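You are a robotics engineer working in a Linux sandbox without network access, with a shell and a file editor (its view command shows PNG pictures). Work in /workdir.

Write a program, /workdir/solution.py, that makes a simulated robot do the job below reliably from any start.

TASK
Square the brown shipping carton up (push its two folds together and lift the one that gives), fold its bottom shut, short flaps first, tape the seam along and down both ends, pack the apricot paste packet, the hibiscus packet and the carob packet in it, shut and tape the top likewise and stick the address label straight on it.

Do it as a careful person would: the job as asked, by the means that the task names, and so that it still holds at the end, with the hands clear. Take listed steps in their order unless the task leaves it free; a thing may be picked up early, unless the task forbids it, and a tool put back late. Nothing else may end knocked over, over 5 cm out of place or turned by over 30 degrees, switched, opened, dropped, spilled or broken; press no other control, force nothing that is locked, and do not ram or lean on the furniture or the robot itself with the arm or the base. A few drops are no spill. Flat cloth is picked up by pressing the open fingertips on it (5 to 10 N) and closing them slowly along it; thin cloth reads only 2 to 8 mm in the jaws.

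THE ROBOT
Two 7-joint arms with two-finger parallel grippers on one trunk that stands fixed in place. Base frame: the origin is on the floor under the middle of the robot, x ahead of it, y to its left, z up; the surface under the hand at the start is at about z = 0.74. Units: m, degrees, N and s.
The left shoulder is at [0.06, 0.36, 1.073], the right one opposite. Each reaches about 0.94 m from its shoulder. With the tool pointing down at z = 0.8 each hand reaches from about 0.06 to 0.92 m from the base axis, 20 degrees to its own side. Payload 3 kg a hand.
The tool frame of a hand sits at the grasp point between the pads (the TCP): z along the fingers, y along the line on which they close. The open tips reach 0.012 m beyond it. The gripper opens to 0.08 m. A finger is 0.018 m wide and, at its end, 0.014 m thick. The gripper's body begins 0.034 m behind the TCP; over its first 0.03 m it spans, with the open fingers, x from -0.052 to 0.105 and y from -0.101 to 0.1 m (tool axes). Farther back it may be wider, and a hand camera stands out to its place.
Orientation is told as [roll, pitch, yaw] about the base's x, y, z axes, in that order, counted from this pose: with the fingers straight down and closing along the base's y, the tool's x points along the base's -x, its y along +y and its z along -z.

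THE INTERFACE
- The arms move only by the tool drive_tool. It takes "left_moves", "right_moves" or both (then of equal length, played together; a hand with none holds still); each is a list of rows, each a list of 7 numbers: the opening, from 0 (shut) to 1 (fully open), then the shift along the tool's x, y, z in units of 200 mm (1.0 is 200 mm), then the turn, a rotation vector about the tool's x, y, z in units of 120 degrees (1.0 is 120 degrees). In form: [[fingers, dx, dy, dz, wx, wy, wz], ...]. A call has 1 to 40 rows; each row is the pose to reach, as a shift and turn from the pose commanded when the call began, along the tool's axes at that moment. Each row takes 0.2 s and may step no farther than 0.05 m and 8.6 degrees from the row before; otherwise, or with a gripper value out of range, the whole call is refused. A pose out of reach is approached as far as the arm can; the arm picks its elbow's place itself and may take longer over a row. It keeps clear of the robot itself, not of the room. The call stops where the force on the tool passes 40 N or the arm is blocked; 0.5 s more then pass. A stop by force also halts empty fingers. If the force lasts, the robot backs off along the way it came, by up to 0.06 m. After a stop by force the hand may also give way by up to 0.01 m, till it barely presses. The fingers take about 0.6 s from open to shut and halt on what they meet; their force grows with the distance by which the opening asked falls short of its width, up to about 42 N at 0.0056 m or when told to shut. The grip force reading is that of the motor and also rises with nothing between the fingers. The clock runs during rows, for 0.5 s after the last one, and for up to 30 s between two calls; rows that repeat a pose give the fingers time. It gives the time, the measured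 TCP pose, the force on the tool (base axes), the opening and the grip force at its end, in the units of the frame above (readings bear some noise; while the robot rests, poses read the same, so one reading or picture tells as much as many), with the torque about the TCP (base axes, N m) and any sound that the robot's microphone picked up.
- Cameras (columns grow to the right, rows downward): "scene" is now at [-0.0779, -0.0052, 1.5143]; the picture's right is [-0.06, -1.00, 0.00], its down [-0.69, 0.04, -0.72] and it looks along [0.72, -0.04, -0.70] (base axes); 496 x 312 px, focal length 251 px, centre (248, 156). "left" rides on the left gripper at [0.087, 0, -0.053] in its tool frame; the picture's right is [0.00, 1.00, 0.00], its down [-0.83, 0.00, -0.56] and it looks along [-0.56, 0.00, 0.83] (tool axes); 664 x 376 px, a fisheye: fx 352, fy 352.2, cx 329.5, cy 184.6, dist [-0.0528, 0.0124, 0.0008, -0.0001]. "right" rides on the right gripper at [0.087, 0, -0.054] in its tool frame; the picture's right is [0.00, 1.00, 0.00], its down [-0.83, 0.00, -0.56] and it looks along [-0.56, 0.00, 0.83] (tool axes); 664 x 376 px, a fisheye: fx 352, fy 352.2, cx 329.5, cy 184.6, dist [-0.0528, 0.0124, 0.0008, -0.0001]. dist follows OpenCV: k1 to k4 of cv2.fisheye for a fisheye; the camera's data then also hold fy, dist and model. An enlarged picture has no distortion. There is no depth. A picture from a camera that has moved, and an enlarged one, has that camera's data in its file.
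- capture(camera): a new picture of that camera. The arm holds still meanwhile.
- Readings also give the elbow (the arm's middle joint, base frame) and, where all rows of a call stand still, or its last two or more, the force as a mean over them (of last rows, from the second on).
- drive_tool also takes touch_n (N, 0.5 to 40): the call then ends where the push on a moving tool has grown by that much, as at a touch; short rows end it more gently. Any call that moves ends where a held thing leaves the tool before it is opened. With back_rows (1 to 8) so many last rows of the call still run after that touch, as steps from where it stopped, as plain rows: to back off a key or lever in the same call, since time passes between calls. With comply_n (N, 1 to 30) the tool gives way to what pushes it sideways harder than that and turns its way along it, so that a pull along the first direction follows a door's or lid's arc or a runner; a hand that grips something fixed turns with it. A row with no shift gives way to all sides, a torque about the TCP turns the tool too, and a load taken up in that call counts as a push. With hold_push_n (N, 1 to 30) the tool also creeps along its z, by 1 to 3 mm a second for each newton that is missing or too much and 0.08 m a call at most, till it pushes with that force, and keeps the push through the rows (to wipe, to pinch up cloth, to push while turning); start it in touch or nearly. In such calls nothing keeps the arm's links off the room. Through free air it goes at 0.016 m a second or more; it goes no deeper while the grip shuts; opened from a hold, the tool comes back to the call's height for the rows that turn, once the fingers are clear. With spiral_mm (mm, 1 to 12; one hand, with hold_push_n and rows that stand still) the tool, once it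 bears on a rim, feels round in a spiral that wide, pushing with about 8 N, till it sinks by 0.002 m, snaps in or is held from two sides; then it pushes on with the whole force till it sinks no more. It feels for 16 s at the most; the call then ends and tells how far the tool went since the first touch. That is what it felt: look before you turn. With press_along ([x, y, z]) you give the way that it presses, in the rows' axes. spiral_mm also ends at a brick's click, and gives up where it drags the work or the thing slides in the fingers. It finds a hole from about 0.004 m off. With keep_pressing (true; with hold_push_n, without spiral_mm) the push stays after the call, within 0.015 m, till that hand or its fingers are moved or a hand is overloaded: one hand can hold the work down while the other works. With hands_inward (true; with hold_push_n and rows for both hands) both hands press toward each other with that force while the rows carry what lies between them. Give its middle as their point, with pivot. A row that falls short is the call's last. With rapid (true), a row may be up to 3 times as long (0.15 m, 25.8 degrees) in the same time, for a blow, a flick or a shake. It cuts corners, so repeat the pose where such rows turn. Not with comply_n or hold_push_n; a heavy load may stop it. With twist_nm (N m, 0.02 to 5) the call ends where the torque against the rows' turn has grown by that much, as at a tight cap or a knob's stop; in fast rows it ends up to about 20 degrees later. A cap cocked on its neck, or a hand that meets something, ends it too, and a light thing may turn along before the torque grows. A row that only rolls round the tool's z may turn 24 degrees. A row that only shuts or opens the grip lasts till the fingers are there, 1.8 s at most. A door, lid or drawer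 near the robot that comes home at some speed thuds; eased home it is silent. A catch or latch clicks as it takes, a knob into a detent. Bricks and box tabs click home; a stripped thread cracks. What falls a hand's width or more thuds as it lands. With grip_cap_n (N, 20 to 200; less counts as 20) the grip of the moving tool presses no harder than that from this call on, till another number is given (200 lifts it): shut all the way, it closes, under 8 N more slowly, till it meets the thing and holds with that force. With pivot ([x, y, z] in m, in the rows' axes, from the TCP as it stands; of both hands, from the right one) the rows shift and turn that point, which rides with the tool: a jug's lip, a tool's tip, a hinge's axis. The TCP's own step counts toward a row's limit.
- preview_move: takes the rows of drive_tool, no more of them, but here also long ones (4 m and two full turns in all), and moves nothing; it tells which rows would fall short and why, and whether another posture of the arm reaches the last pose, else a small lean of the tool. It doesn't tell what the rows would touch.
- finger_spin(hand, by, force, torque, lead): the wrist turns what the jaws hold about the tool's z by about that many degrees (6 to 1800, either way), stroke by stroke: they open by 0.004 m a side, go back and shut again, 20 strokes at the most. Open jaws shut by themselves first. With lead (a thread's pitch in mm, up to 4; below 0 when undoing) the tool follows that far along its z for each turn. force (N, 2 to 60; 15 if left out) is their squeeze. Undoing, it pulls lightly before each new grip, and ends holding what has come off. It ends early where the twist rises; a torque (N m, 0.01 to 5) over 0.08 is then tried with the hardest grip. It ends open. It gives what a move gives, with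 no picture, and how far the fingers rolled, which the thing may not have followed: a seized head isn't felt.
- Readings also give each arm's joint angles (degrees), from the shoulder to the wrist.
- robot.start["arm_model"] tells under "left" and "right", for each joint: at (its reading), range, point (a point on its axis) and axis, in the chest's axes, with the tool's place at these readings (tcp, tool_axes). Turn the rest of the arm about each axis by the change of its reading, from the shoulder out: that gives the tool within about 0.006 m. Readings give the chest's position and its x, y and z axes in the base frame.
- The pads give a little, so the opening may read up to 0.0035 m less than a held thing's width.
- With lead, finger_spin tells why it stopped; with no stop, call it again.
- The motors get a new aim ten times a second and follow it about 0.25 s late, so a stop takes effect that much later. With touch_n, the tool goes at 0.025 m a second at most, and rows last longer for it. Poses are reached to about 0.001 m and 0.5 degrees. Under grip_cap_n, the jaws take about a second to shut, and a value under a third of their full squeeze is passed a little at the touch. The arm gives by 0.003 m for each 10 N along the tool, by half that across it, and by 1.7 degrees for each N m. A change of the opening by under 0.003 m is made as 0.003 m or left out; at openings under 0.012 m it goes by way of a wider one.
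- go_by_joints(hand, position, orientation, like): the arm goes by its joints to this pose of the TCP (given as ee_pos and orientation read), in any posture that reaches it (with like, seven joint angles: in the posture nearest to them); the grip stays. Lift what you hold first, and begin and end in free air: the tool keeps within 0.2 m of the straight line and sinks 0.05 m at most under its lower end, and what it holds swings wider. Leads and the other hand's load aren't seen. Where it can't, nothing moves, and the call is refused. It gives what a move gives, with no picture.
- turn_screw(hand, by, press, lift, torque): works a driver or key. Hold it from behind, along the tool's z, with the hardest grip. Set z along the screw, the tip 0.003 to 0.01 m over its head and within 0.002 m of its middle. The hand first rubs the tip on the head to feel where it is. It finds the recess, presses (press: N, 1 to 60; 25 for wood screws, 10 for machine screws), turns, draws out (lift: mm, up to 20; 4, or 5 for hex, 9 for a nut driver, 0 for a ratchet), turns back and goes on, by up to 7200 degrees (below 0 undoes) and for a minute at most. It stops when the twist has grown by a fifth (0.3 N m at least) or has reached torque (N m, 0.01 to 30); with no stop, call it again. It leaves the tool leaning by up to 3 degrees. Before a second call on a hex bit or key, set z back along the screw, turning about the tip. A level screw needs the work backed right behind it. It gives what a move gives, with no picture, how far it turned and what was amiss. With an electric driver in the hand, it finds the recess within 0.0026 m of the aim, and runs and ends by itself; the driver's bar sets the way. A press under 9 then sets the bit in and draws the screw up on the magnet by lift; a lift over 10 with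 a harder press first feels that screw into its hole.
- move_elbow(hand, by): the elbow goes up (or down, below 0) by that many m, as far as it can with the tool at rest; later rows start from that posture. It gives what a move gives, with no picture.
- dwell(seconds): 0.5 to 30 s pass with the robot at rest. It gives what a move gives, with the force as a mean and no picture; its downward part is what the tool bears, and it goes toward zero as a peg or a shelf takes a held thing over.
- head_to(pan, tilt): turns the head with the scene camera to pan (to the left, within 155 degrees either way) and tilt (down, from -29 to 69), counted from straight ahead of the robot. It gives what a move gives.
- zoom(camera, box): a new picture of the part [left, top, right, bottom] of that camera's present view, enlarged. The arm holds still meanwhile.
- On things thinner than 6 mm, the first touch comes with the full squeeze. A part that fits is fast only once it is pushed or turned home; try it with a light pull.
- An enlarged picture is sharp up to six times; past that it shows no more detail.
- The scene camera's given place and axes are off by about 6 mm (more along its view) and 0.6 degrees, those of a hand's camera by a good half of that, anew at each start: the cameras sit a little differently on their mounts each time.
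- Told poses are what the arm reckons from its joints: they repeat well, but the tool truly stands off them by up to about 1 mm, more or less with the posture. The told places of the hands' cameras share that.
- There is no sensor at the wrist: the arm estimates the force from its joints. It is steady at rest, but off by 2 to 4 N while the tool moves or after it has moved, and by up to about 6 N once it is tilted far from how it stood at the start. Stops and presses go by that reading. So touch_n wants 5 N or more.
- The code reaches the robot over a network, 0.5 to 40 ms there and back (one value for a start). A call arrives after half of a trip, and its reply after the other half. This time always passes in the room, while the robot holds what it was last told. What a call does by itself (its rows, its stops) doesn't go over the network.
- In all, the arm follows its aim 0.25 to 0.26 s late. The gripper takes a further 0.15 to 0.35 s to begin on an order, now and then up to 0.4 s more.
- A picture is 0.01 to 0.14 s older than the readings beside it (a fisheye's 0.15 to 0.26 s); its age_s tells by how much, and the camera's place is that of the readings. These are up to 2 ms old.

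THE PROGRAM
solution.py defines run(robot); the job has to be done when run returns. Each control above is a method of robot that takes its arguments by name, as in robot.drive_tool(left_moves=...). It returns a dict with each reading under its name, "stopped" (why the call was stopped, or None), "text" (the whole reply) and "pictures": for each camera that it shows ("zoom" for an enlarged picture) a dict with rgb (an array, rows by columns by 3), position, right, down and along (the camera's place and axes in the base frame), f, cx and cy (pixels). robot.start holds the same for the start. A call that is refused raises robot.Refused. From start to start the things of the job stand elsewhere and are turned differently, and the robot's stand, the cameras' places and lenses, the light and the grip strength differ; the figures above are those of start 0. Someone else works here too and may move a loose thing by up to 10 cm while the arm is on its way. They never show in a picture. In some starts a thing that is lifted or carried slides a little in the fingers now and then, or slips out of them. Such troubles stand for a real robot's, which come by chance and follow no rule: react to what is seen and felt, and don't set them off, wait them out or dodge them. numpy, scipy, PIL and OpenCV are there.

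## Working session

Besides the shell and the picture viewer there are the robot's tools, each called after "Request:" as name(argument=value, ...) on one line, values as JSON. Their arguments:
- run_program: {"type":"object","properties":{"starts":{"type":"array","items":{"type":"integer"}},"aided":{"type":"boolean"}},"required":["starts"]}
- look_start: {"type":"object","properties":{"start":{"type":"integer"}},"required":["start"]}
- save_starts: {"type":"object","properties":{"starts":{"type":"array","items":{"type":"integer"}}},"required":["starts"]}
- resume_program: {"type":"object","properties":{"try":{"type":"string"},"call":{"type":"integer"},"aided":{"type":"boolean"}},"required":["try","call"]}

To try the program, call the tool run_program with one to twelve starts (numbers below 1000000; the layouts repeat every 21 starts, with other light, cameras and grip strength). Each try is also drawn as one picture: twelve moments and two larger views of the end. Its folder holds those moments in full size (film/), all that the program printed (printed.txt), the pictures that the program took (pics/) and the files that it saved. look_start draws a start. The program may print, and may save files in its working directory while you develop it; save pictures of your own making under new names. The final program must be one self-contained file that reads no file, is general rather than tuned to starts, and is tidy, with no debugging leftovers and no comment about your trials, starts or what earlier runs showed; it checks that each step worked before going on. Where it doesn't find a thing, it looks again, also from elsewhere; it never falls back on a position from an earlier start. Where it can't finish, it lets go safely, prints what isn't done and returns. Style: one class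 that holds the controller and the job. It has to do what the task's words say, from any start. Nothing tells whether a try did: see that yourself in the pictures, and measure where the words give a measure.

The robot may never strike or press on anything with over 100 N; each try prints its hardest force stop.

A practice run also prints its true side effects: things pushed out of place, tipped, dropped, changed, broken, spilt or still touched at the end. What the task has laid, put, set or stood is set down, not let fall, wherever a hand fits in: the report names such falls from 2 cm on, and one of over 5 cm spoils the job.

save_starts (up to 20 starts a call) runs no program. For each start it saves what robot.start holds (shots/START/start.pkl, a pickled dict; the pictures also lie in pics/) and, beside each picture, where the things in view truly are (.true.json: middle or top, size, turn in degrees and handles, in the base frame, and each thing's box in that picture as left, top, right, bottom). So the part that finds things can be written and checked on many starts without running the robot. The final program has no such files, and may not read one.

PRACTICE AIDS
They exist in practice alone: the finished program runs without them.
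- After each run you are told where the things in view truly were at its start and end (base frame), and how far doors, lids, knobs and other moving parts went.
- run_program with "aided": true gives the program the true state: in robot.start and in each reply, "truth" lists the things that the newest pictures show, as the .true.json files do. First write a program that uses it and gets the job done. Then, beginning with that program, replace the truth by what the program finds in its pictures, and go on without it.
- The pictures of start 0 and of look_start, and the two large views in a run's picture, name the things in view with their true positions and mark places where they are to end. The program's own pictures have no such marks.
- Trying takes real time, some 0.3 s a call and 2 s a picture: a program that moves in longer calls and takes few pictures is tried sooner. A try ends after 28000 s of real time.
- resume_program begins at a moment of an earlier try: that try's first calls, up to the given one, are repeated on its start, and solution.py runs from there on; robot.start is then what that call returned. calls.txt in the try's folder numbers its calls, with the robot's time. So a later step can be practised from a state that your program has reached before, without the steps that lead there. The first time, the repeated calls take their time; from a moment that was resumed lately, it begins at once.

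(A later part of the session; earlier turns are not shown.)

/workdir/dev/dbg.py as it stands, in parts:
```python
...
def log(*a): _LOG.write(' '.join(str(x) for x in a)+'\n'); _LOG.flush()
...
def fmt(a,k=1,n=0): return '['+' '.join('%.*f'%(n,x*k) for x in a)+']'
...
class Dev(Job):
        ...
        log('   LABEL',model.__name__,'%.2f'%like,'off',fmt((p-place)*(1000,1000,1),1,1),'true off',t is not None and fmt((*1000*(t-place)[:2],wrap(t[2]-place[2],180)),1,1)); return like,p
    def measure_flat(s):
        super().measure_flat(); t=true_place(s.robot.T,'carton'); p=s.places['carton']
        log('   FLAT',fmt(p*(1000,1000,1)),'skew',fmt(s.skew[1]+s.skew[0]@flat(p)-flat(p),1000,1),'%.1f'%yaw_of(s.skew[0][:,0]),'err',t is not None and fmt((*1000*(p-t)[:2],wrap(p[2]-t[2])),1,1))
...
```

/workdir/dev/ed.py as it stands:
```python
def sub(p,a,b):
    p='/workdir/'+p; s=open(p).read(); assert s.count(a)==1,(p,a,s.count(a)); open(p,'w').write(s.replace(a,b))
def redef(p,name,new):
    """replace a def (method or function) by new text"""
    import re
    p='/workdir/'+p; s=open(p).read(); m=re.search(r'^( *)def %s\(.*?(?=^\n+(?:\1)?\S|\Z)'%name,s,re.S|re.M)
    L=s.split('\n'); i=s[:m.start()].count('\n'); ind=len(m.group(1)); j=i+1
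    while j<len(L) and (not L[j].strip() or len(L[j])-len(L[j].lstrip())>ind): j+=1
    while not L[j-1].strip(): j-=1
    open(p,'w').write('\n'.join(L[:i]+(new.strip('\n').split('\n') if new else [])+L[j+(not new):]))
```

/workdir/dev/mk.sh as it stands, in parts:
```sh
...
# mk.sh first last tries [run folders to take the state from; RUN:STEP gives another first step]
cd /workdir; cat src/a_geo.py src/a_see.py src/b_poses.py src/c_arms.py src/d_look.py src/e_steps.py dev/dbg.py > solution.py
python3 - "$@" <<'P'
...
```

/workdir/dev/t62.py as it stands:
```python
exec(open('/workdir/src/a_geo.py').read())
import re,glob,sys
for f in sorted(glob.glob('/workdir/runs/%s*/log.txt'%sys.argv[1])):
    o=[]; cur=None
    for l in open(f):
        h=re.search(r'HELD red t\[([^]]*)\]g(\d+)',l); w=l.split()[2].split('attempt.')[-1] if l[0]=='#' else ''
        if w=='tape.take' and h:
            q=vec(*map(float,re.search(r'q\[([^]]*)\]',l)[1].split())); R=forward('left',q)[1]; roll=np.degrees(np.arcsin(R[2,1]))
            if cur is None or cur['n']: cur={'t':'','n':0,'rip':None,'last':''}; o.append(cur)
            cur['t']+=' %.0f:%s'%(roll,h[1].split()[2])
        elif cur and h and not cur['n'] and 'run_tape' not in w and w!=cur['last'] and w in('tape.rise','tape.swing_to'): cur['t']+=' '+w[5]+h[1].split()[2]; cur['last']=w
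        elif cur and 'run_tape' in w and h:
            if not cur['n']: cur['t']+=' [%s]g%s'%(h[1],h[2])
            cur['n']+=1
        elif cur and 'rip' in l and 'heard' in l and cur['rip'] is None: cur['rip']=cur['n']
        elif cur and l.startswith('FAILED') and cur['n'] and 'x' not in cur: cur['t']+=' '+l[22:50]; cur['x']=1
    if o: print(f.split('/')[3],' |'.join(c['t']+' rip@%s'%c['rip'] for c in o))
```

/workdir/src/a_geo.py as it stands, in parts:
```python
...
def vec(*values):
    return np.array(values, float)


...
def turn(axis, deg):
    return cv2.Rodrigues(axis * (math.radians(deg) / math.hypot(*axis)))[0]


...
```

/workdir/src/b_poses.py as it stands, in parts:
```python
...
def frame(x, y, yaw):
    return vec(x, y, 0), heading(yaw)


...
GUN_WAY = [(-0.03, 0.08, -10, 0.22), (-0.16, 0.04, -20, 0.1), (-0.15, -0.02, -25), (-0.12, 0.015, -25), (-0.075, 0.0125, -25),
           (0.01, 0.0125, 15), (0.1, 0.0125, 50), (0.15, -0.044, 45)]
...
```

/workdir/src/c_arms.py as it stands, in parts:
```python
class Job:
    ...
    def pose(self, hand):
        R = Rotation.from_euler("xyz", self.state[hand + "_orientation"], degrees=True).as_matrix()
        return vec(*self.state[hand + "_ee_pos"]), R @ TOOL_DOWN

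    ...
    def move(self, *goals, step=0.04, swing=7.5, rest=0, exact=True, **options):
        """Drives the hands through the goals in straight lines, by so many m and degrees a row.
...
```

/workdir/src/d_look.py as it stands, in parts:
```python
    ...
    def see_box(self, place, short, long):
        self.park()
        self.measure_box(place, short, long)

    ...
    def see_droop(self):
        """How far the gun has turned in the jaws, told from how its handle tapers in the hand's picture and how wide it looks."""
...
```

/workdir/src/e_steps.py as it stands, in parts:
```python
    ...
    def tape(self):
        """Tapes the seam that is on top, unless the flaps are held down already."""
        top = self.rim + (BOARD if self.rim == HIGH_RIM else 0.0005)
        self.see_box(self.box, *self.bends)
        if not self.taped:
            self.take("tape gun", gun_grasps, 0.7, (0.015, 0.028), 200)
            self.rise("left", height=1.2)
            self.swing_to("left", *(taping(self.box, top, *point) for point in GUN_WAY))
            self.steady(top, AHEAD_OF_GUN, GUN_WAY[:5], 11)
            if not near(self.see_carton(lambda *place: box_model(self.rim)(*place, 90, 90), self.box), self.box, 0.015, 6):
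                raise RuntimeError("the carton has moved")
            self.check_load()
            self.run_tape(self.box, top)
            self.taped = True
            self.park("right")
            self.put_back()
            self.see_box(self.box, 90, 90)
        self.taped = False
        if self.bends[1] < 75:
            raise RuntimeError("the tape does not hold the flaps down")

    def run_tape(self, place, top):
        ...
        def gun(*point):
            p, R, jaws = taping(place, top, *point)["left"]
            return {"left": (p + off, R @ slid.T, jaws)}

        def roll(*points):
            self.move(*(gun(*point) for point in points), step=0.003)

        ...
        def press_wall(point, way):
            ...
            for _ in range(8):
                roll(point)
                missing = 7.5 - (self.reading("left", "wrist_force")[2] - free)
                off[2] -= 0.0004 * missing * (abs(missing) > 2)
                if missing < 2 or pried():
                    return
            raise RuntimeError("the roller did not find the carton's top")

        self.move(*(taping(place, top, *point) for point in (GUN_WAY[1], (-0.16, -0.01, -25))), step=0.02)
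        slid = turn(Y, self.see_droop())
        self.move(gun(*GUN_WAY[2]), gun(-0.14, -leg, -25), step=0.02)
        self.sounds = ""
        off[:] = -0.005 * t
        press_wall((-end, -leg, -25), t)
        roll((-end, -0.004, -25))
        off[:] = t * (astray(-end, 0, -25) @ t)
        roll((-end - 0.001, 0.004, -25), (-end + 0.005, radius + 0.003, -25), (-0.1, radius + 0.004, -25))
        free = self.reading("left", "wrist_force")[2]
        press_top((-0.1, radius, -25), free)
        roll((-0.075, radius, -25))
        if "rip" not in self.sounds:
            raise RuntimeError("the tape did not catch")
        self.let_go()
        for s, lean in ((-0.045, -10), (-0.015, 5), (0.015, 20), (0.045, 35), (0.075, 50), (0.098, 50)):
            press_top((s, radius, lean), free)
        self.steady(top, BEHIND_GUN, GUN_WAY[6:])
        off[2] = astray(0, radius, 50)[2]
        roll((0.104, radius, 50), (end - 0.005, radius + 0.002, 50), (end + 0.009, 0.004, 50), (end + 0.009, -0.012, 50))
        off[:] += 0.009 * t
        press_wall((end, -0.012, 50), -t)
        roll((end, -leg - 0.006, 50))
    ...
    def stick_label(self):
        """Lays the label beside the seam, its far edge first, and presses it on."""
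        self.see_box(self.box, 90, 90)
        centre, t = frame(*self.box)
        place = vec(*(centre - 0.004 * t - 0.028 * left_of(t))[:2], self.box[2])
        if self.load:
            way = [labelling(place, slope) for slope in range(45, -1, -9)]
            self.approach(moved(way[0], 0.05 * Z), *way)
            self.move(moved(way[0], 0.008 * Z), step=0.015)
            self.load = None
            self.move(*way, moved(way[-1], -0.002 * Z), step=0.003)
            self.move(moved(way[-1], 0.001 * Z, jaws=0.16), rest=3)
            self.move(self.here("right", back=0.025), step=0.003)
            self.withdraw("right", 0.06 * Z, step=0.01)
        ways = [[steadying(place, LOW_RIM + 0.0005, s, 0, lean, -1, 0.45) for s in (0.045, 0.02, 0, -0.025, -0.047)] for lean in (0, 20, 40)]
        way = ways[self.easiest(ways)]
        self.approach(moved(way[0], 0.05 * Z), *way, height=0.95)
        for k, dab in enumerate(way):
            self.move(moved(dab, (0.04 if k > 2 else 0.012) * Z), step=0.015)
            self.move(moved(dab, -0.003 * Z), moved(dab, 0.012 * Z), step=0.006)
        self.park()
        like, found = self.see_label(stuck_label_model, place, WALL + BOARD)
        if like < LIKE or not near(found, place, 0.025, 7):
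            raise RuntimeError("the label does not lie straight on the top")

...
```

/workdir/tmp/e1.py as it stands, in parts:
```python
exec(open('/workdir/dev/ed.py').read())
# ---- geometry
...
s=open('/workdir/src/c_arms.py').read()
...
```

```bash
cd /workdir && sed -n 318,340p runs/067_start1/log.txt | cut -c1-230; cat dev/t63.py; python3 dev/t62.py 06
```

```text
#256 t590 work.attempt.tape.steady dr | R[648 318 934] F[-0 3 8] T[-0.31 0.10 0.14] o66.3 q[30 68 29 58 -41 10 -169] || bbf=82 fbf=82 lbf=90 lw=87 rbf=90 rw=87 C[586 381 861] y-170 t90 HELD red t[-38 17 5]g26
#257 t591 work.attempt.tape.steady dr | R[649 318 930] F[-0 2 8] T[-0.21 0.06 0.04] o66.0 q[30 68 29 58 -41 10 -169] || bbf=88 fbf=87 lbf=90 lw=87 rbf=90 rw=87 C[587 381 861] y-170 t90 HELD red t[-38 17 5]g26
#258 t591 work.attempt.tape.steady dr | R[649 318 928] F[-1 3 9] T[-0.20 0.00 0.11] o66.0 q[30 69 29 58 -41 10 -169] || bbf=90 btf=2 fbf=89 lbf=90 lw=87 rbf=90 rw=87 C[587 381 861] y-170 t90 HELD red t[-38 17 5]g26
#259 t592 work.attempt.tape.steady dr | R[649 318 928] F[-1 2 12] T[-0.26 -0.01 0.08] o66.0 q[30 69 29 58 -41 10 -169] || bbf=90 btf=2 fbf=90 lbf=90 lw=87 rbf=90 rw=87 C[587 381 861] y-170 t90 HELD red t[-38 17 5]g26
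#260 t593 work.attempt.tape.steady dr | R[649 318 928] F[-2 1 16] T[-0.24 -0.02 0.08] o66.0 q[30 69 29 58 -42 10 -169] || bbf=90 btf=2 fbf=90 lbf=90 lw=87 rbf=90 rw=87 C[587 381 861] y-170 t90 HELD red t[-38 17 5]g26
#261 t-1 work.attempt.tape.see_carton.see_carton.shoot.shoot zo || bbf=90 btf=2 fbf=90 lbf=90 lw=87 rbf=90 rw=87 C[587 381 861] y-170 t90
   SEE <lambda> 0.64 [602 310] [12] err [2.1 -0.7 1.5]
#262 t598 work.attempt.tape.run_tape dr | L[355 265 1027] F[3 -2 -4] T[0.14 0.41 0.00] o22.0 q[-20 -13 -6 168 77 100 1] || bbf=90 fbf=90 lbf=90 lw=87 rbf=90 rw=87 C[586 381 861] y-170 t90 HELD red t[-38 18 4]g26
#263 t600 work.attempt.tape.run_tape.press_wall.roll dr | L[369 268 1027] F[5 -3 -6] T[-0.23 0.41 -0.41] o22.0 q[-20 -11 -5 165 78 100 1] || bbf=90 fbf=90 lbf=90 lw=87 rbf=90 rw=87 C[586 382 861] y-170 t90 HELD red t[-38 17 5]g26
#264 t600 work.attempt.tape.run_tape.press_wall.roll dr | L[372 269 1026] F[4 -3 -5] T[-0.07 0.22 -0.32] o22.0 q[-20 -10 -5 165 78 100 0] || bbf=90 fbf=90 lbf=90 lw=87 rbf=90 rw=87 C[586 382 861] y-170 t90 HELD red t[-38 17 4]g26
#265 t601 work.attempt.tape.run_tape.press_wall.roll dr | L[375 269 1027] F[1 -4 -5] T[-0.10 0.61 -0.14] o22.0 q[-20 -10 -5 164 78 100 1] || bbf=90 fbf=90 lbf=90 lw=87 rbf=90 rw=87 C[586 382 861] y-170 t90 HELD red t[-38 17 4]g27
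#266 t602 work.attempt.tape.run_tape.press_wall.roll dr | L[376 270 1027] F[-1 -4 -4] T[-0.10 0.88 -0.21] o22.0 q[-20 -9 -5 164 78 100 2] || bbf=90 fbf=90 lbf=90 lw=87 rbf=90 rw=87 C[587 381 861] y-170 t90 HELD red t[-38 18 5]g26
   NOTE 266 ['heard: rip']
#267 t603 work.attempt.tape.run_tape.press_wall.roll dr | L[379 270 1026] F[-1 -4 -5] T[-0.28 0.96 -0.28] o22.0 q[-20 -9 -5 164 78 100 2] || bbf=90 btf=2 fbf=90 lbf=90 lw=87 rbf=90 rw=87 C[587 381 861] y-170 t90 HELD red t[-38 18 
#268 t604 work.attempt.tape.run_tape.press_wall.roll dr | L[381 270 1026] F[-1 -2 -5] T[-0.31 0.96 -0.21] o22.3 q[-20 -9 -5 163 78 100 2] || bbf=90 fbf=90 lbf=90 lw=87 rbf=90 rw=87 C[587 381 861] y-170 t90 HELD red t[-38 19 4]g26
#269 t606 work.attempt.tape.run_tape.roll dr | L[381 271 1060] F[-2 -3 -5] T[-0.18 0.91 -0.06] o22.3 q[-20 -16 -5 164 79 101 8] || bbf=90 btf=2 fbf=90 lbf=90 lw=87 rbf=90 rw=87 C[587 381 861] y-170 t90 HELD red t[-38 18 5]g26
   NOTE 269 ['heard: rip, rip']
#270 t610 work.attempt.tape.run_tape.roll dr | L[396 274 1081] F[3 -4 -6] T[-0.32 0.34 -0.12] o22.0 q[-19 -17 -5 162 80 101 11] || bbf=90 fbf=90 lbf=90 lw=87 rbf=90 rw=87 C[587 381 861] y-170 t90 HELD red t[-39 17 4]g26
#271 t611 work.attempt.tape.run_tape.press_top.roll dr | L[397 274 1077] F[3 -4 -5] T[-0.06 0.39 -0.01] o22.0 q[-19 -16 -5 162 80 101 10] || bbf=90 fbf=90 lbf=90 lw=87 rbf=90 rw=87 C[587 381 861] y-170 t90 HELD red t[-39 18 4]g26
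#272 t612 work.attempt.tape.run_tape.press_top.roll dr | L[396 274 1075] F[3 -4 -1] T[0.05 0.07 -0.02] o22.0 q[-19 -16 -5 162 80 101 9] || bbf=90 fbf=90 lbf=90 lw=87 rbf=90 rw=87 C[587 381 861] y-170 t90 HELD red t[-39 18 4]g25
   NOTE 272 ['heard: rip']
#273 t612 work.attempt.tape.run_tape.press_top.roll dr | L[397 274 1074] F[3 -3 0] T[0.17 -0.01 0.05] o22.0 q[-19 -16 -5 162 80 101 9] || bbf=90 fbf=90 lbf=90 lw=87 rbf=90 rw=87 C[587 381 861] y-170 t90 HELD red t[-38 17 5]g25
#274 t615 work.attempt.tape.run_tape.roll dr | L[422 279 1074] F[5 -4 -0] T[0.06 0.01 -0.24] o22.0 q[-18 -12 -5 157 81 101 9] || bbf=90 fbf=90 lbf=90 lw=87 rbf=90 rw=87 C[587 381 861] y-170 t90 HELD red t[-38 17 5]g26
exec(open('/workdir/dev/t60.py').read().split('\nif __name__')[0])
D=[pickle.load(open(f,'rb')) for f in sorted(glob.glob('/workdir/runs/068*/gun?.pkl'))]
if __name__=='__main__':
    ims=[cv2.resize(d['shot'][0]['rgb'][...,::-1],None,fx=.6,fy=.6) for d in D[1::2]]
    cv2.imwrite('/workdir/tmp/m.png',np.vstack([np.hstack(ims[:3]),np.hstack((ims[3:]+ims)[:3])]))
062_start0  10:4 20:5 45:6 r5 s6 [-43 16 6]g42 rip@7
064_start4  20:9 45:6 r7 s7 19:4 44:4 r4 s4 rip@None
065_start16  -0:3 -29:3 r4 s3 [-44 18 3]g26 rip@4 | -1:3 -30:3 r3 s4 [-44 18 3]g26 ('the right hand fell short  rip@6
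065_start2  10:4 40:3 r3 s3 [-33 18 3]g26 ('stopped in row 7 (left han rip@6
065_start5  21:4 44:5 r4 s5 [-36 17 12]g37 'the tape did not catch') |  rip@None
065_start7  10:3 41:3 r3 s3 [-39 17 2]g38 rip@6 | 10:3 40:3 r3 s3 [-36 17 3]g38 rip@6
066_start1  10:3 40:4 r4 s4 [-38 17 4]g23 rip@3 | 20:3 45:2 r2 s2 [-38 17 3]g22 ('the right hand fell short  rip@6 | 20:1 45:1 r1 s7 [-37 17 7]g26 ('the tape did not catch') | rip@None | 19:-1 44:-1 r0 rip@None
066_start16  0:4 -30:4 r4 s3 [-45 18 4]g26 'the right hand fell short o rip@6 | 0:3 -30:3 r3 s2 [-44 18 2]g26 rip@4 | -1:4 -30:4 r7 s6 [-41 18 7]g26 rip@6
066_start2  10:4 39:3 r3 s4 rip@None
066_start4  9:3 40:3 r6 s6 [-41 17 6]g25 ('stopped in row 4 (left han rip@4 | 20:4 45:3 r3 s4 [-42 17 3]g25 ('the tape did not catch') | rip@None | 20:4 45:4 r4 s4 [-41 18 4]g25 ('the left hand fell short o rip@None
066_start5  19:5 45:5 r5 s5 [-38 18 5]g37 ('stopped in row 7 (left han rip@7 | 20:4 45:4 r4 s4 [-40 18 3]g37 rip@7
066_start9  19:4 45:4 r4 s4 20:8 45:8 r8 s8 21:4 45:4 r4 s4 rip@None
067_start1  10:4 40:9 r10 s10 [-38 18 9]g25 'the tape did not catch') |  rip@None | 9:3 40:4 r4 s5 [-38 18 4]g26 rip@5 | 20:9 45:5 r5 s5 [-39 18 6]g26  controller broke the call o rip@7
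067_start2  10:5 40:4 r4 s4 [-32 18 4]g27 rip@5 | 10:4 41:4 r4 s4 [-33 18 4]g27 rip@8
067_start3  10:2 40:1 r1 s1 [-42 18 1]g31 rip@5 | 9:2 41:2 r2 s2 [-43 18 4]g30 rip@7
067_start4  10:3 40:3 r3 s4 [-39 17 2]g25 rip@5 | 20:5 44:4 r3 s4 [-40 17 4]g25 rip@6
067_start6  20:2 45:2 r2 s2 [-41 17 2]g35 ('the left hand fell short o rip@6
067_start9  21:4 45:4 r4 s5 [-33 17 5]g42 ('the jaws missed the carob  rip@6
```

```bash
cd /workdir && python3 - <<'P'
exec(open('dev/ed.py').read())
sub('src/e_steps.py','''for point in (GUN_WAY[1], (-0.16, -0.01, -25))), step=0.02)
        slid = turn(Y, self.see_droop())
        self.move(gun(*GUN_WAY[2]), gun(-0.14, -leg, -25), step=0.02)
        self.sounds = ""
        off[:] = -0.005 * t
        press_wall((-end, -leg, -25), t)
''','''for point in GUN_WAY[1:3]), step=0.02)
        slid = turn(Y, self.see_droop())
        self.move(gun(-0.14, -leg, -25), step=0.02)
        self.sounds = ""
        off[:] = -0.005 * t
        press_wall((-end, -leg, -25), t)
        if "rip" not in self.sounds:
            self.move(gun(*GUN_WAY[2]), step=0.005)
            raise RuntimeError("the tape did not catch")
''')
sub('src/e_steps.py','''        roll((-0.075, radius, -25))
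        if "rip" not in self.sounds:
            raise RuntimeError("the tape did not catch")
''','''        roll((-0.075, radius, -25))
''')
sub('src/e_steps.py','''        self.see_box(self.box, 90, 90)
        centre, t = frame(*self.box)
        place = vec(*(centre - 0.004 * t''','''        if self.load:
            self.see_box(self.box, 90, 90)
        centre, t = frame(*self.box)
        place = vec(*(centre - 0.004 * t''')
sub('dev/dbg.py','''    def measure_flat(s):''','''    def see_droop(s):
        try: d=super().see_droop()
        except RuntimeError: d=99; raise
        finally:
            t=s.robot.T.get('red tape gun'); p,R=s.pose('left')
            log('   DROOP %.1f'%d,t and (t['tilt'],fmt(R.T@(vec(*t['centre'])-p),1000,1)))
        return d
    def measure_flat(s):''')
P
dev/mk.sh 0 99 3; cat dev/sum.sh
```

```text
#!/bin/bash
# sum.sh run-prefix [pattern] [width]
for d in /workdir/runs/$1*; do echo "== $(basename $d)"; grep -h "${2:-FAILED\|NOTE\|DONE}" $d/log.txt | sed "s/, 'hardest press[^']*'//; s/; the commanded pose is now the measured one//; s/ < f:.*//; s/RuntimeError//; s/, approached as far as the arm can//; s/ (1 is at the shoulder)//; s/ (the readings are from after the stop)//" | grep -v "heard\|\['hardest press" | cut -c1-${3:-200} | head -${N:-14}; done
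```

Request:
run_program(starts=[8,10,11,12,13,14], aided=true)

```text
start 8: the program ran to its end; ended at 184 s after 87 calls; force stops 2, the hardest at 40 N; side effects: none; picture: runs/069_start8/film.png
truly, at the start (base frame, m): brown shipping carton middle [0.694, -0.052, 0.742], turned -64.0 degrees; apricot paste packet middle [0.717, 0.362, 0.759], turned -24.0 degrees; brown shipping carton inside top [0.654, -0.071, 0.813], turned -64.0 degrees; hibiscus packet middle [0.683, 0.284, 0.764], turned -24.0 degrees; carob packet middle [0.648, 0.206, 0.762], turned -24.0 degrees; address label middle [0.674, -0.449, 0.815], turned -74.0 degrees; packet tray middle [0.683, 0.284, 0.746], turned -114.0 degrees; brown shipping carton back bottom flap middle [0.678, -0.215, 0.751], turned to 0.0 degrees (shut 90.0, open 0.0); brown shipping carton front bottom flap middle [0.617, -0.089, 0.742], turned to 0.0 degrees (shut 90.0, open 0.0); brown shipping carton left bottom flap middle [0.605, -0.056, 0.748], turned to 0.0 degrees (shut 90.0, open 0.0); brown shipping carton back wall middle [0.755, -0.178, 0.751], turned to 178.0 degrees (shut 90.0, open 0.0); brown shipping carton left wall middle [0.679, -0.02, 0.748], turned to 2.0 degrees (shut 90.0, open 0.0); label feeder middle [0.699, -0.442, 0.777], turned -74.0 degrees; brown shipping carton back top flap middle [0.833, -0.14, 0.751], turned to 0.0 degrees (shut 90.0, open 0.0); brown shipping carton front top flap middle [0.772, -0.014, 0.742], turned to 0.0 degrees (shut 90.0, open 0.0); brown shipping carton left top flap middle [0.753, 0.016, 0.748], turned to 0.0 degrees (shut 90.0, open 0.0)
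truly, at the end (base frame, m): brown shipping carton middle [0.698, 0.012, 0.742], turned -72.0 degrees; apricot paste packet middle [0.717, 0.362, 0.759], turned -24.0 degrees; brown shipping carton inside top [0.656, -0.002, 0.813], turned -72.0 degrees; hibiscus packet middle [0.683, 0.284, 0.764], turned -24.0 degrees; carob packet middle [0.648, 0.206, 0.762], turned -24.0 degrees; address label middle [0.674, -0.449, 0.815], turned -74.0 degrees; brown shipping carton left wall middle [0.683, 0.058, 0.786], turned to 35.5 degrees (shut 90.0, open 0.0); brown shipping carton left top flap middle [0.761, 0.084, 0.786], turned to -0.0 degrees (shut 90.0, open 0.0); brown shipping carton left bottom flap middle [0.604, 0.033, 0.786], turned to -1.1 degrees (shut 90.0, open 0.0); brown shipping carton right wall middle [0.749, -0.143, 0.783], turned to 35.5 degrees (shut 90.0, open 0.0); brown shipping carton back wall middle [0.734, -0.097, 0.827], turned to 144.5 degrees (shut 90.0, open 0.0); brown shipping carton right bottom flap middle [0.671, -0.169, 0.783], turned to 0.4 degrees (shut 90.0, open 0.0); brown shipping carton right top flap middle [0.827, -0.117, 0.783], turned to 0.4 degrees (shut 90.0, open 0.0); brown shipping carton front top flap middle [0.78, 0.039, 0.743], turned to 1.3 degrees (shut 90.0, open 0.0); packet tray middle [0.683, 0.284, 0.746], turned -114.0 degrees; brown shipping carton front bottom flap middle [0.616, -0.015, 0.742], turned to 1.2 degrees (shut 90.0, open 0.0)
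truly, parts that move: brown shipping carton back bottom flap turns from 90 (shut) to 0 (open) degrees: 0 at the start, 0 to 0.2 on the way, 0.2 at the end; brown shipping carton front bottom flap turns from 90 (shut) to 0 (open) degrees: 0 at the start, 0 to 1.3 on the way, 1.2 at the end; brown shipping carton left bottom flap turns from 90 (shut) to 0 (open) degrees: 0 at the start, -1.1 to 0 on the way, -1.1 at the end; brown shipping carton back wall turns from 90 (shut) to 0 (open) degrees: 178 at the start, 70.5 to 178 on the way, 144.5 at the end; brown shipping carton left wall turns from 90 (shut) to 0 (open) degrees: 2 at the start, 2 to 109.5 on the way, 35.5 at the end; brown shipping carton back top flap turns from 90 (shut) to 0 (open) degrees: 0 at the start, 0 to 0 on the way, 0 at the end; brown shipping carton front top flap turns from 90 (shut) to 0 (open) degrees: 0 at the start, 0 to 1.3 on the way, 1.3 at the end; brown shipping carton left top flap turns from 90 (shut) to 0 (open) degrees: 0 at the start, 0 to 0 on the way, -0 at the end
Could not square the carton up: stopped in row 18 (left hand): the force on the tool passed its limit at 40 N (the readings are from after the stop); the commanded pose is now the measured one
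Could not square the carton up: the carton did not stay square
GAVE UP 3 square the carton up a hand came down on something

start 10: the program ran to its end; ended at 625 s after 315 calls; force stops 0; side effects: parcel gun is still touched; picture: runs/069_start10/film.png
truly, at the start (base frame, m): brown shipping carton middle [0.721, -0.107, 0.742], turned -79.0 degrees; apricot paste packet middle [0.705, 0.312, 0.759], turned -15.0 degrees; brown shipping carton inside top [0.677, -0.115, 0.813], turned -79.0 degrees; hibiscus packet middle [0.682, 0.23, 0.764], turned -15.0 degrees; carob packet middle [0.66, 0.148, 0.762], turned -15.0 degrees; address label middle [0.681, -0.429, 0.815], turned -82.0 degrees; packet tray middle [0.682, 0.23, 0.746], turned -105.0 degrees; brown shipping carton back bottom flap middle [0.662, -0.26, 0.751], turned to 0.0 degrees (shut 90.0, open 0.0); brown shipping carton front bottom flap middle [0.636, -0.123, 0.742], turned to 0.0 degrees (shut 90.0, open 0.0); brown shipping carton left bottom flap middle [0.633, -0.088, 0.748], turned to 0.0 degrees (shut 90.0, open 0.0); brown shipping carton back wall middle [0.747, -0.244, 0.751], turned to 178.0 degrees (shut 90.0, open 0.0); label feeder middle [0.707, -0.425, 0.777], turned -82.0 degrees; brown shipping carton left wall middle [0.714, -0.072, 0.748], turned to 2.0 degrees (shut 90.0, open 0.0); red tape gun middle [0.906, 0.282, 0.769], turned -91.0 degrees; brown shipping carton back top flap middle [0.832, -0.228, 0.751], turned to 0.0 degrees (shut 90.0, open 0.0); brown shipping carton front top flap middle [0.806, -0.09, 0.742], turned to 0.0 degrees (shut 90.0, open 0.0)
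truly, at the end (base frame, m): brown shipping carton middle [0.727, 0.068, 0.861], turned -160.0 degrees; apricot paste packet middle [0.705, 0.312, 0.759], turned -15.0 degrees; brown shipping carton inside top [0.752, 0.001, 0.906], turned -160.0 degrees; hibiscus packet middle [0.682, 0.23, 0.764], turned -15.0 degrees; carob packet middle [0.66, 0.148, 0.762], turned -15.0 degrees; address label middle [0.681, -0.429, 0.815], turned -82.0 degrees; red tape gun middle [0.884, 0.045, 1.055], turned -163.0 degrees; brown shipping carton back bottom flap middle [0.767, -0.032, 0.912], turned to 90.3 degrees (shut 90.0, open 0.0); brown shipping carton back wall middle [0.78, -0.066, 0.861], turned to 88.9 degrees (shut 90.0, open 0.0); brown shipping carton left bottom flap middle [0.821, 0.025, 0.908], turned to 90.0 degrees (shut 90.0, open 0.0); brown shipping carton left wall middle [0.854, 0.038, 0.861], turned to 91.1 degrees (shut 90.0, open 0.0); brown shipping carton right bottom flap middle [0.686, -0.023, 0.908], turned to 90.0 degrees (shut 90.0, open 0.0); brown shipping carton front bottom flap middle [0.74, 0.035, 0.912], turned to 90.3 degrees (shut 90.0, open 0.0); brown shipping carton back top flap middle [0.779, -0.066, 0.775], turned to 0.2 degrees (shut 90.0, open 0.0); brown shipping carton right wall middle [0.653, -0.036, 0.861], turned to 91.1 degrees (shut 90.0, open 0.0); parcel leaflet middle [1.119, -0.097, 0.873], turned -83.0 degrees
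truly, parts that move: brown shipping carton back bottom flap turns from 90 (shut) to 0 (open) degrees: 0 at the start, 0 to 90.4 on the way, 90.3 at the end; brown shipping carton front bottom flap turns from 90 (shut) to 0 (open) degrees: 0 at the start, -2.4 to 90.4 on the way, 90.3 at the end; brown shipping carton left bottom flap turns from 90 (shut) to 0 (open) degrees: 0 at the start, 0 to 146.6 on the way, 90 at the end; brown shipping carton back wall turns from 90 (shut) to 0 (open) degrees: 178 at the start, 45 to 178 on the way, 88.9 at the end; brown shipping carton left wall turns from 90 (shut) to 0 (open) degrees: 2 at the start, 2 to 135 on the way, 91.1 at the end; brown shipping carton back top flap turns from 90 (shut) to 0 (open) degrees: 0 at the start, 0 to 2.9 on the way, 0.2 at the end; brown shipping carton front top flap turns from 90 (shut) to 0 (open) degrees: 0 at the start, -1.3 to 1.8 on the way, -0.1 at the end; brown shipping carton left top flap turns from 90 (shut) to 0 (open) degrees: 0 at the start, 0 to 0 on the way, 0 at the end
Could not tape the bottom: the roller did not find the carton's top
Could not tape the bottom: the left hand fell short of its goal
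GAVE UP 7 tape the bottom the left hand fell short of its goal

start 11: the program ran to its end; ended at 636 s after 315 calls; force stops 0; side effects: parcel back bottom is still touched; parcel front bottom is still touched; parcel gun is still touched; picture: runs/069_start11/film.png
truly, at the start (base frame, m): brown shipping carton middle [0.745, -0.065, 0.742], turned -90.0 degrees; apricot paste packet middle [0.705, 0.166, 0.759], turned 173.0 degrees; brown shipping carton inside top [0.7, -0.065, 0.813], turned -90.0 degrees; hibiscus packet middle [0.716, 0.25, 0.764], turned 173.0 degrees; carob packet middle [0.727, 0.334, 0.762], turned 173.0 degrees; address label middle [0.689, -0.41, 0.815], turned -90.0 degrees; packet tray middle [0.716, 0.25, 0.746], turned 83.0 degrees; brown shipping carton back bottom flap middle [0.659, -0.205, 0.751], turned to 0.0 degrees (shut 90.0, open 0.0); brown shipping carton left bottom flap middle [0.663, -0.03, 0.748], turned to 0.0 degrees (shut 90.0, open 0.0); brown shipping carton front bottom flap middle [0.659, -0.065, 0.742], turned to 0.0 degrees (shut 90.0, open 0.0); brown shipping carton left wall middle [0.745, -0.03, 0.748], turned to 2.0 degrees (shut 90.0, open 0.0); brown shipping carton back wall middle [0.745, -0.205, 0.751], turned to 178.0 degrees (shut 90.0, open 0.0); label feeder middle [0.715, -0.41, 0.777], turned -90.0 degrees
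truly, at the end (base frame, m): brown shipping carton middle [0.681, 0.012, 0.861], turned -162.0 degrees; apricot paste packet middle [0.705, 0.166, 0.759], turned 173.0 degrees; brown shipping carton inside top [0.703, -0.056, 0.906], turned -162.0 degrees; hibiscus packet middle [0.716, 0.25, 0.764], turned 173.0 degrees; carob packet middle [0.727, 0.334, 0.762], turned 173.0 degrees; address label middle [0.689, -0.41, 0.815], turned -90.0 degrees; brown shipping carton right bottom flap middle [0.632, -0.08, 0.908], turned to 90.1 degrees (shut 90.0, open 0.0); brown shipping carton back bottom flap middle [0.707, -0.093, 0.912], turned to 90.3 degrees (shut 90.0, open 0.0); red tape gun middle [0.861, -0.01, 1.054], turned -166.0 degrees; brown shipping carton front bottom flap middle [0.692, -0.022, 0.912], turned to 90.2 degrees (shut 90.0, open 0.0); brown shipping carton right wall middle [0.598, -0.09, 0.861], turned to 87.3 degrees (shut 90.0, open 0.0); brown shipping carton back wall middle [0.718, -0.127, 0.861], turned to 92.7 degrees (shut 90.0, open 0.0); brown shipping carton right top flap middle [0.598, -0.089, 0.779], turned to -0.0 degrees (shut 90.0, open 0.0); brown shipping carton back top flap middle [0.718, -0.126, 0.775], turned to 0.7 degrees (shut 90.0, open 0.0); brown shipping carton front top flap middle [0.681, 0.012, 0.775], turned to 0.9 degrees (shut 90.0, open 0.0); parcel leaflet middle [1.115, -0.09, 0.873], turned -90.0 degrees
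truly, parts that move: brown shipping carton back bottom flap turns from 90 (shut) to 0 (open) degrees: 0 at the start, -3.8 to 90.4 on the way, 90.3 at the end; brown shipping carton left bottom flap turns from 90 (shut) to 0 (open) degrees: 0 at the start, 0 to 144.1 on the way, 90 at the end; brown shipping carton front bottom flap turns from 90 (shut) to 0 (open) degrees: 0 at the start, 0 to 90.3 on the way, 90.2 at the end; brown shipping carton left wall turns from 90 (shut) to 0 (open) degrees: 2 at the start, 2 to 135 on the way, 87.3 at the end; brown shipping carton back wall turns from 90 (shut) to 0 (open) degrees: 178 at the start, 45 to 178 on the way, 92.7 at the end; brown shipping carton right bottom flap turns from 90 (shut) to 0 (open) degrees: -0 at the start, -0 to 149.8 on the way, 90.1 at the end; brown shipping carton back top flap turns from 90 (shut) to 0 (open) degrees: 0 at the start, -0.5 to 2.6 on the way, 0.7 at the end; brown shipping carton front top flap turns from 90 (shut) to 0 (open) degrees: 0 at the start, 0 to 1.3 on the way, 0.9 at the end
Could not tape the bottom: the tape did not catch
Could not tape the bottom: the left hand fell short of its goal
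GAVE UP 7 tape the bottom the left hand fell short of its goal

start 12: the program ran to its end; ended at 496 s after 250 calls; force stops 0; side effects: parcel back bottom is still touched; parcel front bottom is still touched; parcel gun is still touched; picture: runs/069_start12/film.png
truly, at the start (base frame, m): brown shipping carton middle [0.715, -0.007, 0.742], turned -110.0 degrees; apricot paste packet middle [0.677, 0.433, 0.759], turned 6.0 degrees; brown shipping carton inside top [0.673, 0.008, 0.813], turned -110.0 degrees; hibiscus packet middle [0.686, 0.349, 0.764], turned 6.0 degrees; carob packet middle [0.695, 0.264, 0.762], turned 6.0 degrees; address label middle [0.648, -0.343, 0.815], turned -91.0 degrees; brown shipping carton back wall middle [0.667, -0.139, 0.751], turned to 178.0 degrees (shut 90.0, open 0.0); brown shipping carton back bottom flap middle [0.586, -0.109, 0.751], turned to 0.0 degrees (shut 90.0, open 0.0); brown shipping carton right bottom flap middle [0.578, -0.143, 0.744], turned to -0.0 degrees (shut 90.0, open 0.0); brown shipping carton back top flap middle [0.748, -0.168, 0.751], turned to 0.0 degrees (shut 90.0, open 0.0); packet tray middle [0.686, 0.349, 0.746], turned -84.0 degrees; label feeder middle [0.674, -0.344, 0.777], turned -91.0 degrees; brown shipping carton front bottom flap middle [0.634, 0.022, 0.742], turned to 0.0 degrees (shut 90.0, open 0.0); brown shipping carton left wall middle [0.727, 0.026, 0.748], turned to 2.0 degrees (shut 90.0, open 0.0); brown shipping carton front top flap middle [0.796, -0.037, 0.742], turned to 0.0 degrees (shut 90.0, open 0.0); brown shipping carton left bottom flap middle [0.65, 0.054, 0.748], turned to 0.0 degrees (shut 90.0, open 0.0)
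truly, at the end (base frame, m): brown shipping carton middle [0.7, -0.012, 0.861], turned -167.0 degrees; apricot paste packet middle [0.677, 0.433, 0.759], turned 6.0 degrees; brown shipping carton inside top [0.716, -0.082, 0.906], turned -167.0 degrees; hibiscus packet middle [0.686, 0.349, 0.764], turned 6.0 degrees; carob packet middle [0.695, 0.264, 0.762], turned 6.0 degrees; address label middle [0.648, -0.343, 0.815], turned -91.0 degrees; brown shipping carton left bottom flap middle [0.782, -0.065, 0.908], turned to 90.0 degrees (shut 90.0, open 0.0); brown shipping carton back bottom flap middle [0.718, -0.119, 0.912], turned to 90.3 degrees (shut 90.0, open 0.0); red tape gun middle [0.477, -0.156, 1.001], turned -26.0 degrees; brown shipping carton front bottom flap middle [0.708, -0.047, 0.912], turned to 90.3 degrees (shut 90.0, open 0.0); brown shipping carton left wall middle [0.817, -0.059, 0.861], turned to 87.3 degrees (shut 90.0, open 0.0); brown shipping carton back wall middle [0.726, -0.153, 0.861], turned to 92.7 degrees (shut 90.0, open 0.0); brown shipping carton right bottom flap middle [0.644, -0.1, 0.908], turned to 90.0 degrees (shut 90.0, open 0.0); brown shipping carton back top flap middle [0.726, -0.152, 0.775], turned to 2.1 degrees (shut 90.0, open 0.0); brown shipping carton right wall middle [0.609, -0.107, 0.861], turned to 87.3 degrees (shut 90.0, open 0.0); brown shipping carton front top flap middle [0.7, -0.012, 0.775], turned to -0.2 degrees (shut 90.0, open 0.0)
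truly, parts that move: brown shipping carton back wall turns from 90 (shut) to 0 (open) degrees: 178 at the start, 45 to 178 on the way, 92.7 at the end; brown shipping carton back bottom flap turns from 90 (shut) to 0 (open) degrees: 0 at the start, 0 to 90.3 on the way, 90.3 at the end; brown shipping carton right bottom flap turns from 90 (shut) to 0 (open) degrees: -0 at the start, -0 to 143.2 on the way, 90 at the end; brown shipping carton back top flap turns from 90 (shut) to 0 (open) degrees: 0 at the start, -0.3 to 2.1 on the way, 2.1 at the end; brown shipping carton front bottom flap turns from 90 (shut) to 0 (open) degrees: 0 at the start, -3.2 to 90.3 on the way, 90.3 at the end; brown shipping carton left wall turns from 90 (shut) to 0 (open) degrees: 2 at the start, 2 to 135 on the way, 87.3 at the end; brown shipping carton front top flap turns from 90 (shut) to 0 (open) degrees: 0 at the start, -0.2 to 1.2 on the way, -0.2 at the end; brown shipping carton left bottom flap turns from 90 (shut) to 0 (open) degrees: 0 at the start, 0 to 148.3 on the way, 90 at the end
Could not tape the bottom: the tape did not catch
Could not tape the bottom: the gun has turned in the jaws
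GAVE UP 7 tape the bottom the gun has turned in the jaws

start 13: the program ran to its end; ended at 1007 s after 497 calls; force stops 0; side effects: none; picture: runs/069_start13/film.png
truly, at the start (base frame, m): brown shipping carton middle [0.745, -0.015, 0.742], turned -90.0 degrees; apricot paste packet middle [0.729, 0.381, 0.759], turned -22.0 degrees; brown shipping carton inside top [0.7, -0.015, 0.813], turned -90.0 degrees; hibiscus packet middle [0.697, 0.302, 0.764], turned -22.0 degrees; carob packet middle [0.665, 0.223, 0.762], turned -22.0 degrees; address label middle [0.689, -0.36, 0.815], turned -90.0 degrees; brown shipping carton back bottom flap middle [0.659, -0.155, 0.751], turned to 0.0 degrees (shut 90.0, open 0.0); label feeder middle [0.715, -0.36, 0.777], turned -90.0 degrees; packet tray middle [0.697, 0.302, 0.746], turned -112.0 degrees; brown shipping carton back wall middle [0.745, -0.155, 0.751], turned to 178.0 degrees (shut 90.0, open 0.0); brown shipping carton front bottom flap middle [0.659, -0.015, 0.742], turned to 0.0 degrees (shut 90.0, open 0.0); brown shipping carton left bottom flap middle [0.663, 0.02, 0.748], turned to 0.0 degrees (shut 90.0, open 0.0); brown shipping carton back top flap middle [0.831, -0.155, 0.751], turned to 0.0 degrees (shut 90.0, open 0.0); brown shipping carton left wall middle [0.745, 0.02, 0.748], turned to 2.0 degrees (shut 90.0, open 0.0)
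truly, at the end (base frame, m): brown shipping carton middle [0.721, -0.073, 0.792], turned -155.0 degrees; address label middle [0.699, -0.029, 0.845], turned -66.0 degrees; brown shipping carton right top flap middle [0.625, -0.037, 0.839], turned to 90.0 degrees (shut 90.0, open 0.0); brown shipping carton front top flap middle [0.706, -0.041, 0.843], turned to 90.3 degrees (shut 90.0, open 0.0); brown shipping carton back top flap middle [0.674, 0.024, 0.843], turned to 90.2 degrees (shut 90.0, open 0.0); brown shipping carton right wall middle [0.593, -0.053, 0.792], turned to 88.7 degrees (shut 90.0, open 0.0); brown shipping carton back wall middle [0.659, 0.056, 0.792], turned to 91.3 degrees (shut 90.0, open 0.0); label feeder middle [0.715, -0.36, 0.777], turned -90.0 degrees; packet tray middle [0.697, 0.302, 0.746], turned -112.0 degrees
truly, parts that move: brown shipping carton back bottom flap turns from 90 (shut) to 0 (open) degrees: 0 at the start, 0 to 90.3 on the way, 90 at the end; brown shipping carton back wall turns from 90 (shut) to 0 (open) degrees: 178 at the start, 45 to 178 on the way, 91.3 at the end; brown shipping carton front bottom flap turns from 90 (shut) to 0 (open) degrees: 0 at the start, -3.1 to 90.3 on the way, 90 at the end; brown shipping carton left bottom flap turns from 90 (shut) to 0 (open) degrees: 0 at the start, 0 to 147.8 on the way, 89.7 at the end; brown shipping carton back top flap turns from 90 (shut) to 0 (open) degrees: 0 at the start, -87.3 to 90.3 on the way, 90.2 at the end; brown shipping carton left wall turns from 90 (shut) to 0 (open) degrees: 2 at the start, 2 to 135 on the way, 88.7 at the end; brown shipping carton right bottom flap turns from 90 (shut) to 0 (open) degrees: -0 at the start, -0 to 146.6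 on the way, 89.7 at the end; brown shipping carton front top flap turns from 90 (shut) to 0 (open) degrees: 0 at the start, -86.1 to 90.3 on the way, 90.3 at the end

start 14: the program ran to its end; ended at 502 s after 275 calls; force stops 0; side effects: parcel back bottom is still touched; parcel front bottom is still touched; parcel gun is still touched; picture: runs/069_start14/film.png
truly, at the start (base frame, m): brown shipping carton middle [0.697, 0.092, 0.742], turned -78.0 degrees; apricot paste packet middle [0.686, 0.349, 0.759], turned 171.0 degrees; brown shipping carton inside top [0.653, 0.083, 0.813], turned -78.0 degrees; hibiscus packet middle [0.699, 0.433, 0.764], turned 171.0 degrees; carob packet middle [0.712, 0.517, 0.762], turned 171.0 degrees; address label middle [0.66, -0.321, 0.815], turned -56.0 degrees; brown shipping carton back bottom flap middle [0.641, -0.062, 0.751], turned to 0.0 degrees (shut 90.0, open 0.0); brown shipping carton back wall middle [0.725, -0.045, 0.751], turned to 178.0 degrees (shut 90.0, open 0.0); label feeder middle [0.681, -0.306, 0.777], turned -56.0 degrees; brown shipping carton front bottom flap middle [0.612, 0.075, 0.742], turned to 0.0 degrees (shut 90.0, open 0.0); brown shipping carton left bottom flap middle [0.609, 0.11, 0.748], turned to 0.0 degrees (shut 90.0, open 0.0); packet tray middle [0.699, 0.433, 0.746], turned 81.0 degrees; brown shipping carton back top flap middle [0.81, -0.027, 0.751], turned to 0.0 degrees (shut 90.0, open 0.0); brown shipping carton left wall middle [0.69, 0.127, 0.748], turned to 2.0 degrees (shut 90.0, open 0.0); brown shipping carton front top flap middle [0.781, 0.11, 0.742], turned to 0.0 degrees (shut 90.0, open 0.0); brown shipping carton left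 top flap middle [0.77, 0.144, 0.748], turned to 0.0 degrees (shut 90.0, open 0.0)
truly, at the end (base frame, m): brown shipping carton middle [0.726, -0.017, 0.861], turned 173.0 degrees; apricot paste packet middle [0.686, 0.349, 0.759], turned 171.0 degrees; brown shipping carton inside top [0.717, -0.088, 0.906], turned 173.0 degrees; hibiscus packet middle [0.699, 0.433, 0.764], turned 171.0 degrees; carob packet middle [0.712, 0.517, 0.762], turned 171.0 degrees; address label middle [0.66, -0.321, 0.815], turned -56.0 degrees; brown shipping carton left bottom flap middle [0.785, -0.095, 0.908], turned to 90.0 degrees (shut 90.0, open 0.0); brown shipping carton front bottom flap middle [0.722, -0.052, 0.912], turned to 90.3 degrees (shut 90.0, open 0.0); brown shipping carton back bottom flap middle [0.706, -0.123, 0.912], turned to 90.3 degrees (shut 90.0, open 0.0); red tape gun middle [0.472, -0.07, 0.998], turned -54.0 degrees; brown shipping carton left wall middle [0.82, -0.101, 0.861], turned to 87.3 degrees (shut 90.0, open 0.0); brown shipping carton back wall middle [0.701, -0.158, 0.861], turned to 92.7 degrees (shut 90.0, open 0.0); brown shipping carton right bottom flap middle [0.643, -0.08, 0.908], turned to 90.0 degrees (shut 90.0, open 0.0); brown shipping carton right wall middle [0.608, -0.074, 0.861], turned to 87.3 degrees (shut 90.0, open 0.0); brown shipping carton back top flap middle [0.702, -0.157, 0.775], turned to 2.1 degrees (shut 90.0, open 0.0); brown shipping carton front top flap middle [0.726, -0.016, 0.775], turned to -0.4 degrees (shut 90.0, open 0.0)
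truly, parts that move: brown shipping carton back bottom flap turns from 90 (shut) to 0 (open) degrees: 0 at the start, 0 to 90.3 on the way, 90.3 at the end; brown shipping carton back wall turns from 90 (shut) to 0 (open) degrees: 178 at the start, 45 to 178 on the way, 92.7 at the end; brown shipping carton front bottom flap turns from 90 (shut) to 0 (open) degrees: 0 at the start, -0.3 to 90.3 on the way, 90.3 at the end; brown shipping carton left bottom flap turns from 90 (shut) to 0 (open) degrees: 0 at the start, 0 to 148.1 on the way, 90 at the end; brown shipping carton back top flap turns from 90 (shut) to 0 (open) degrees: 0 at the start, -0.1 to 2.7 on the way, 2.1 at the end; brown shipping carton left wall turns from 90 (shut) to 0 (open) degrees: 2 at the start, 2 to 135 on the way, 87.3 at the end; brown shipping carton front top flap turns from 90 (shut) to 0 (open) degrees: 0 at the start, -0.4 to 1.9 on the way, -0.4 at the end; brown shipping carton left top flap turns from 90 (shut) to 0 (open) degrees: 0 at the start, 0 to 0 on the way, -0 at the end
Could not tape the bottom: the roller did not find the carton's end
Could not tape the bottom: the roller did not find the carton's end
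GAVE UP 7 tape the bottom the tape did not catch
```

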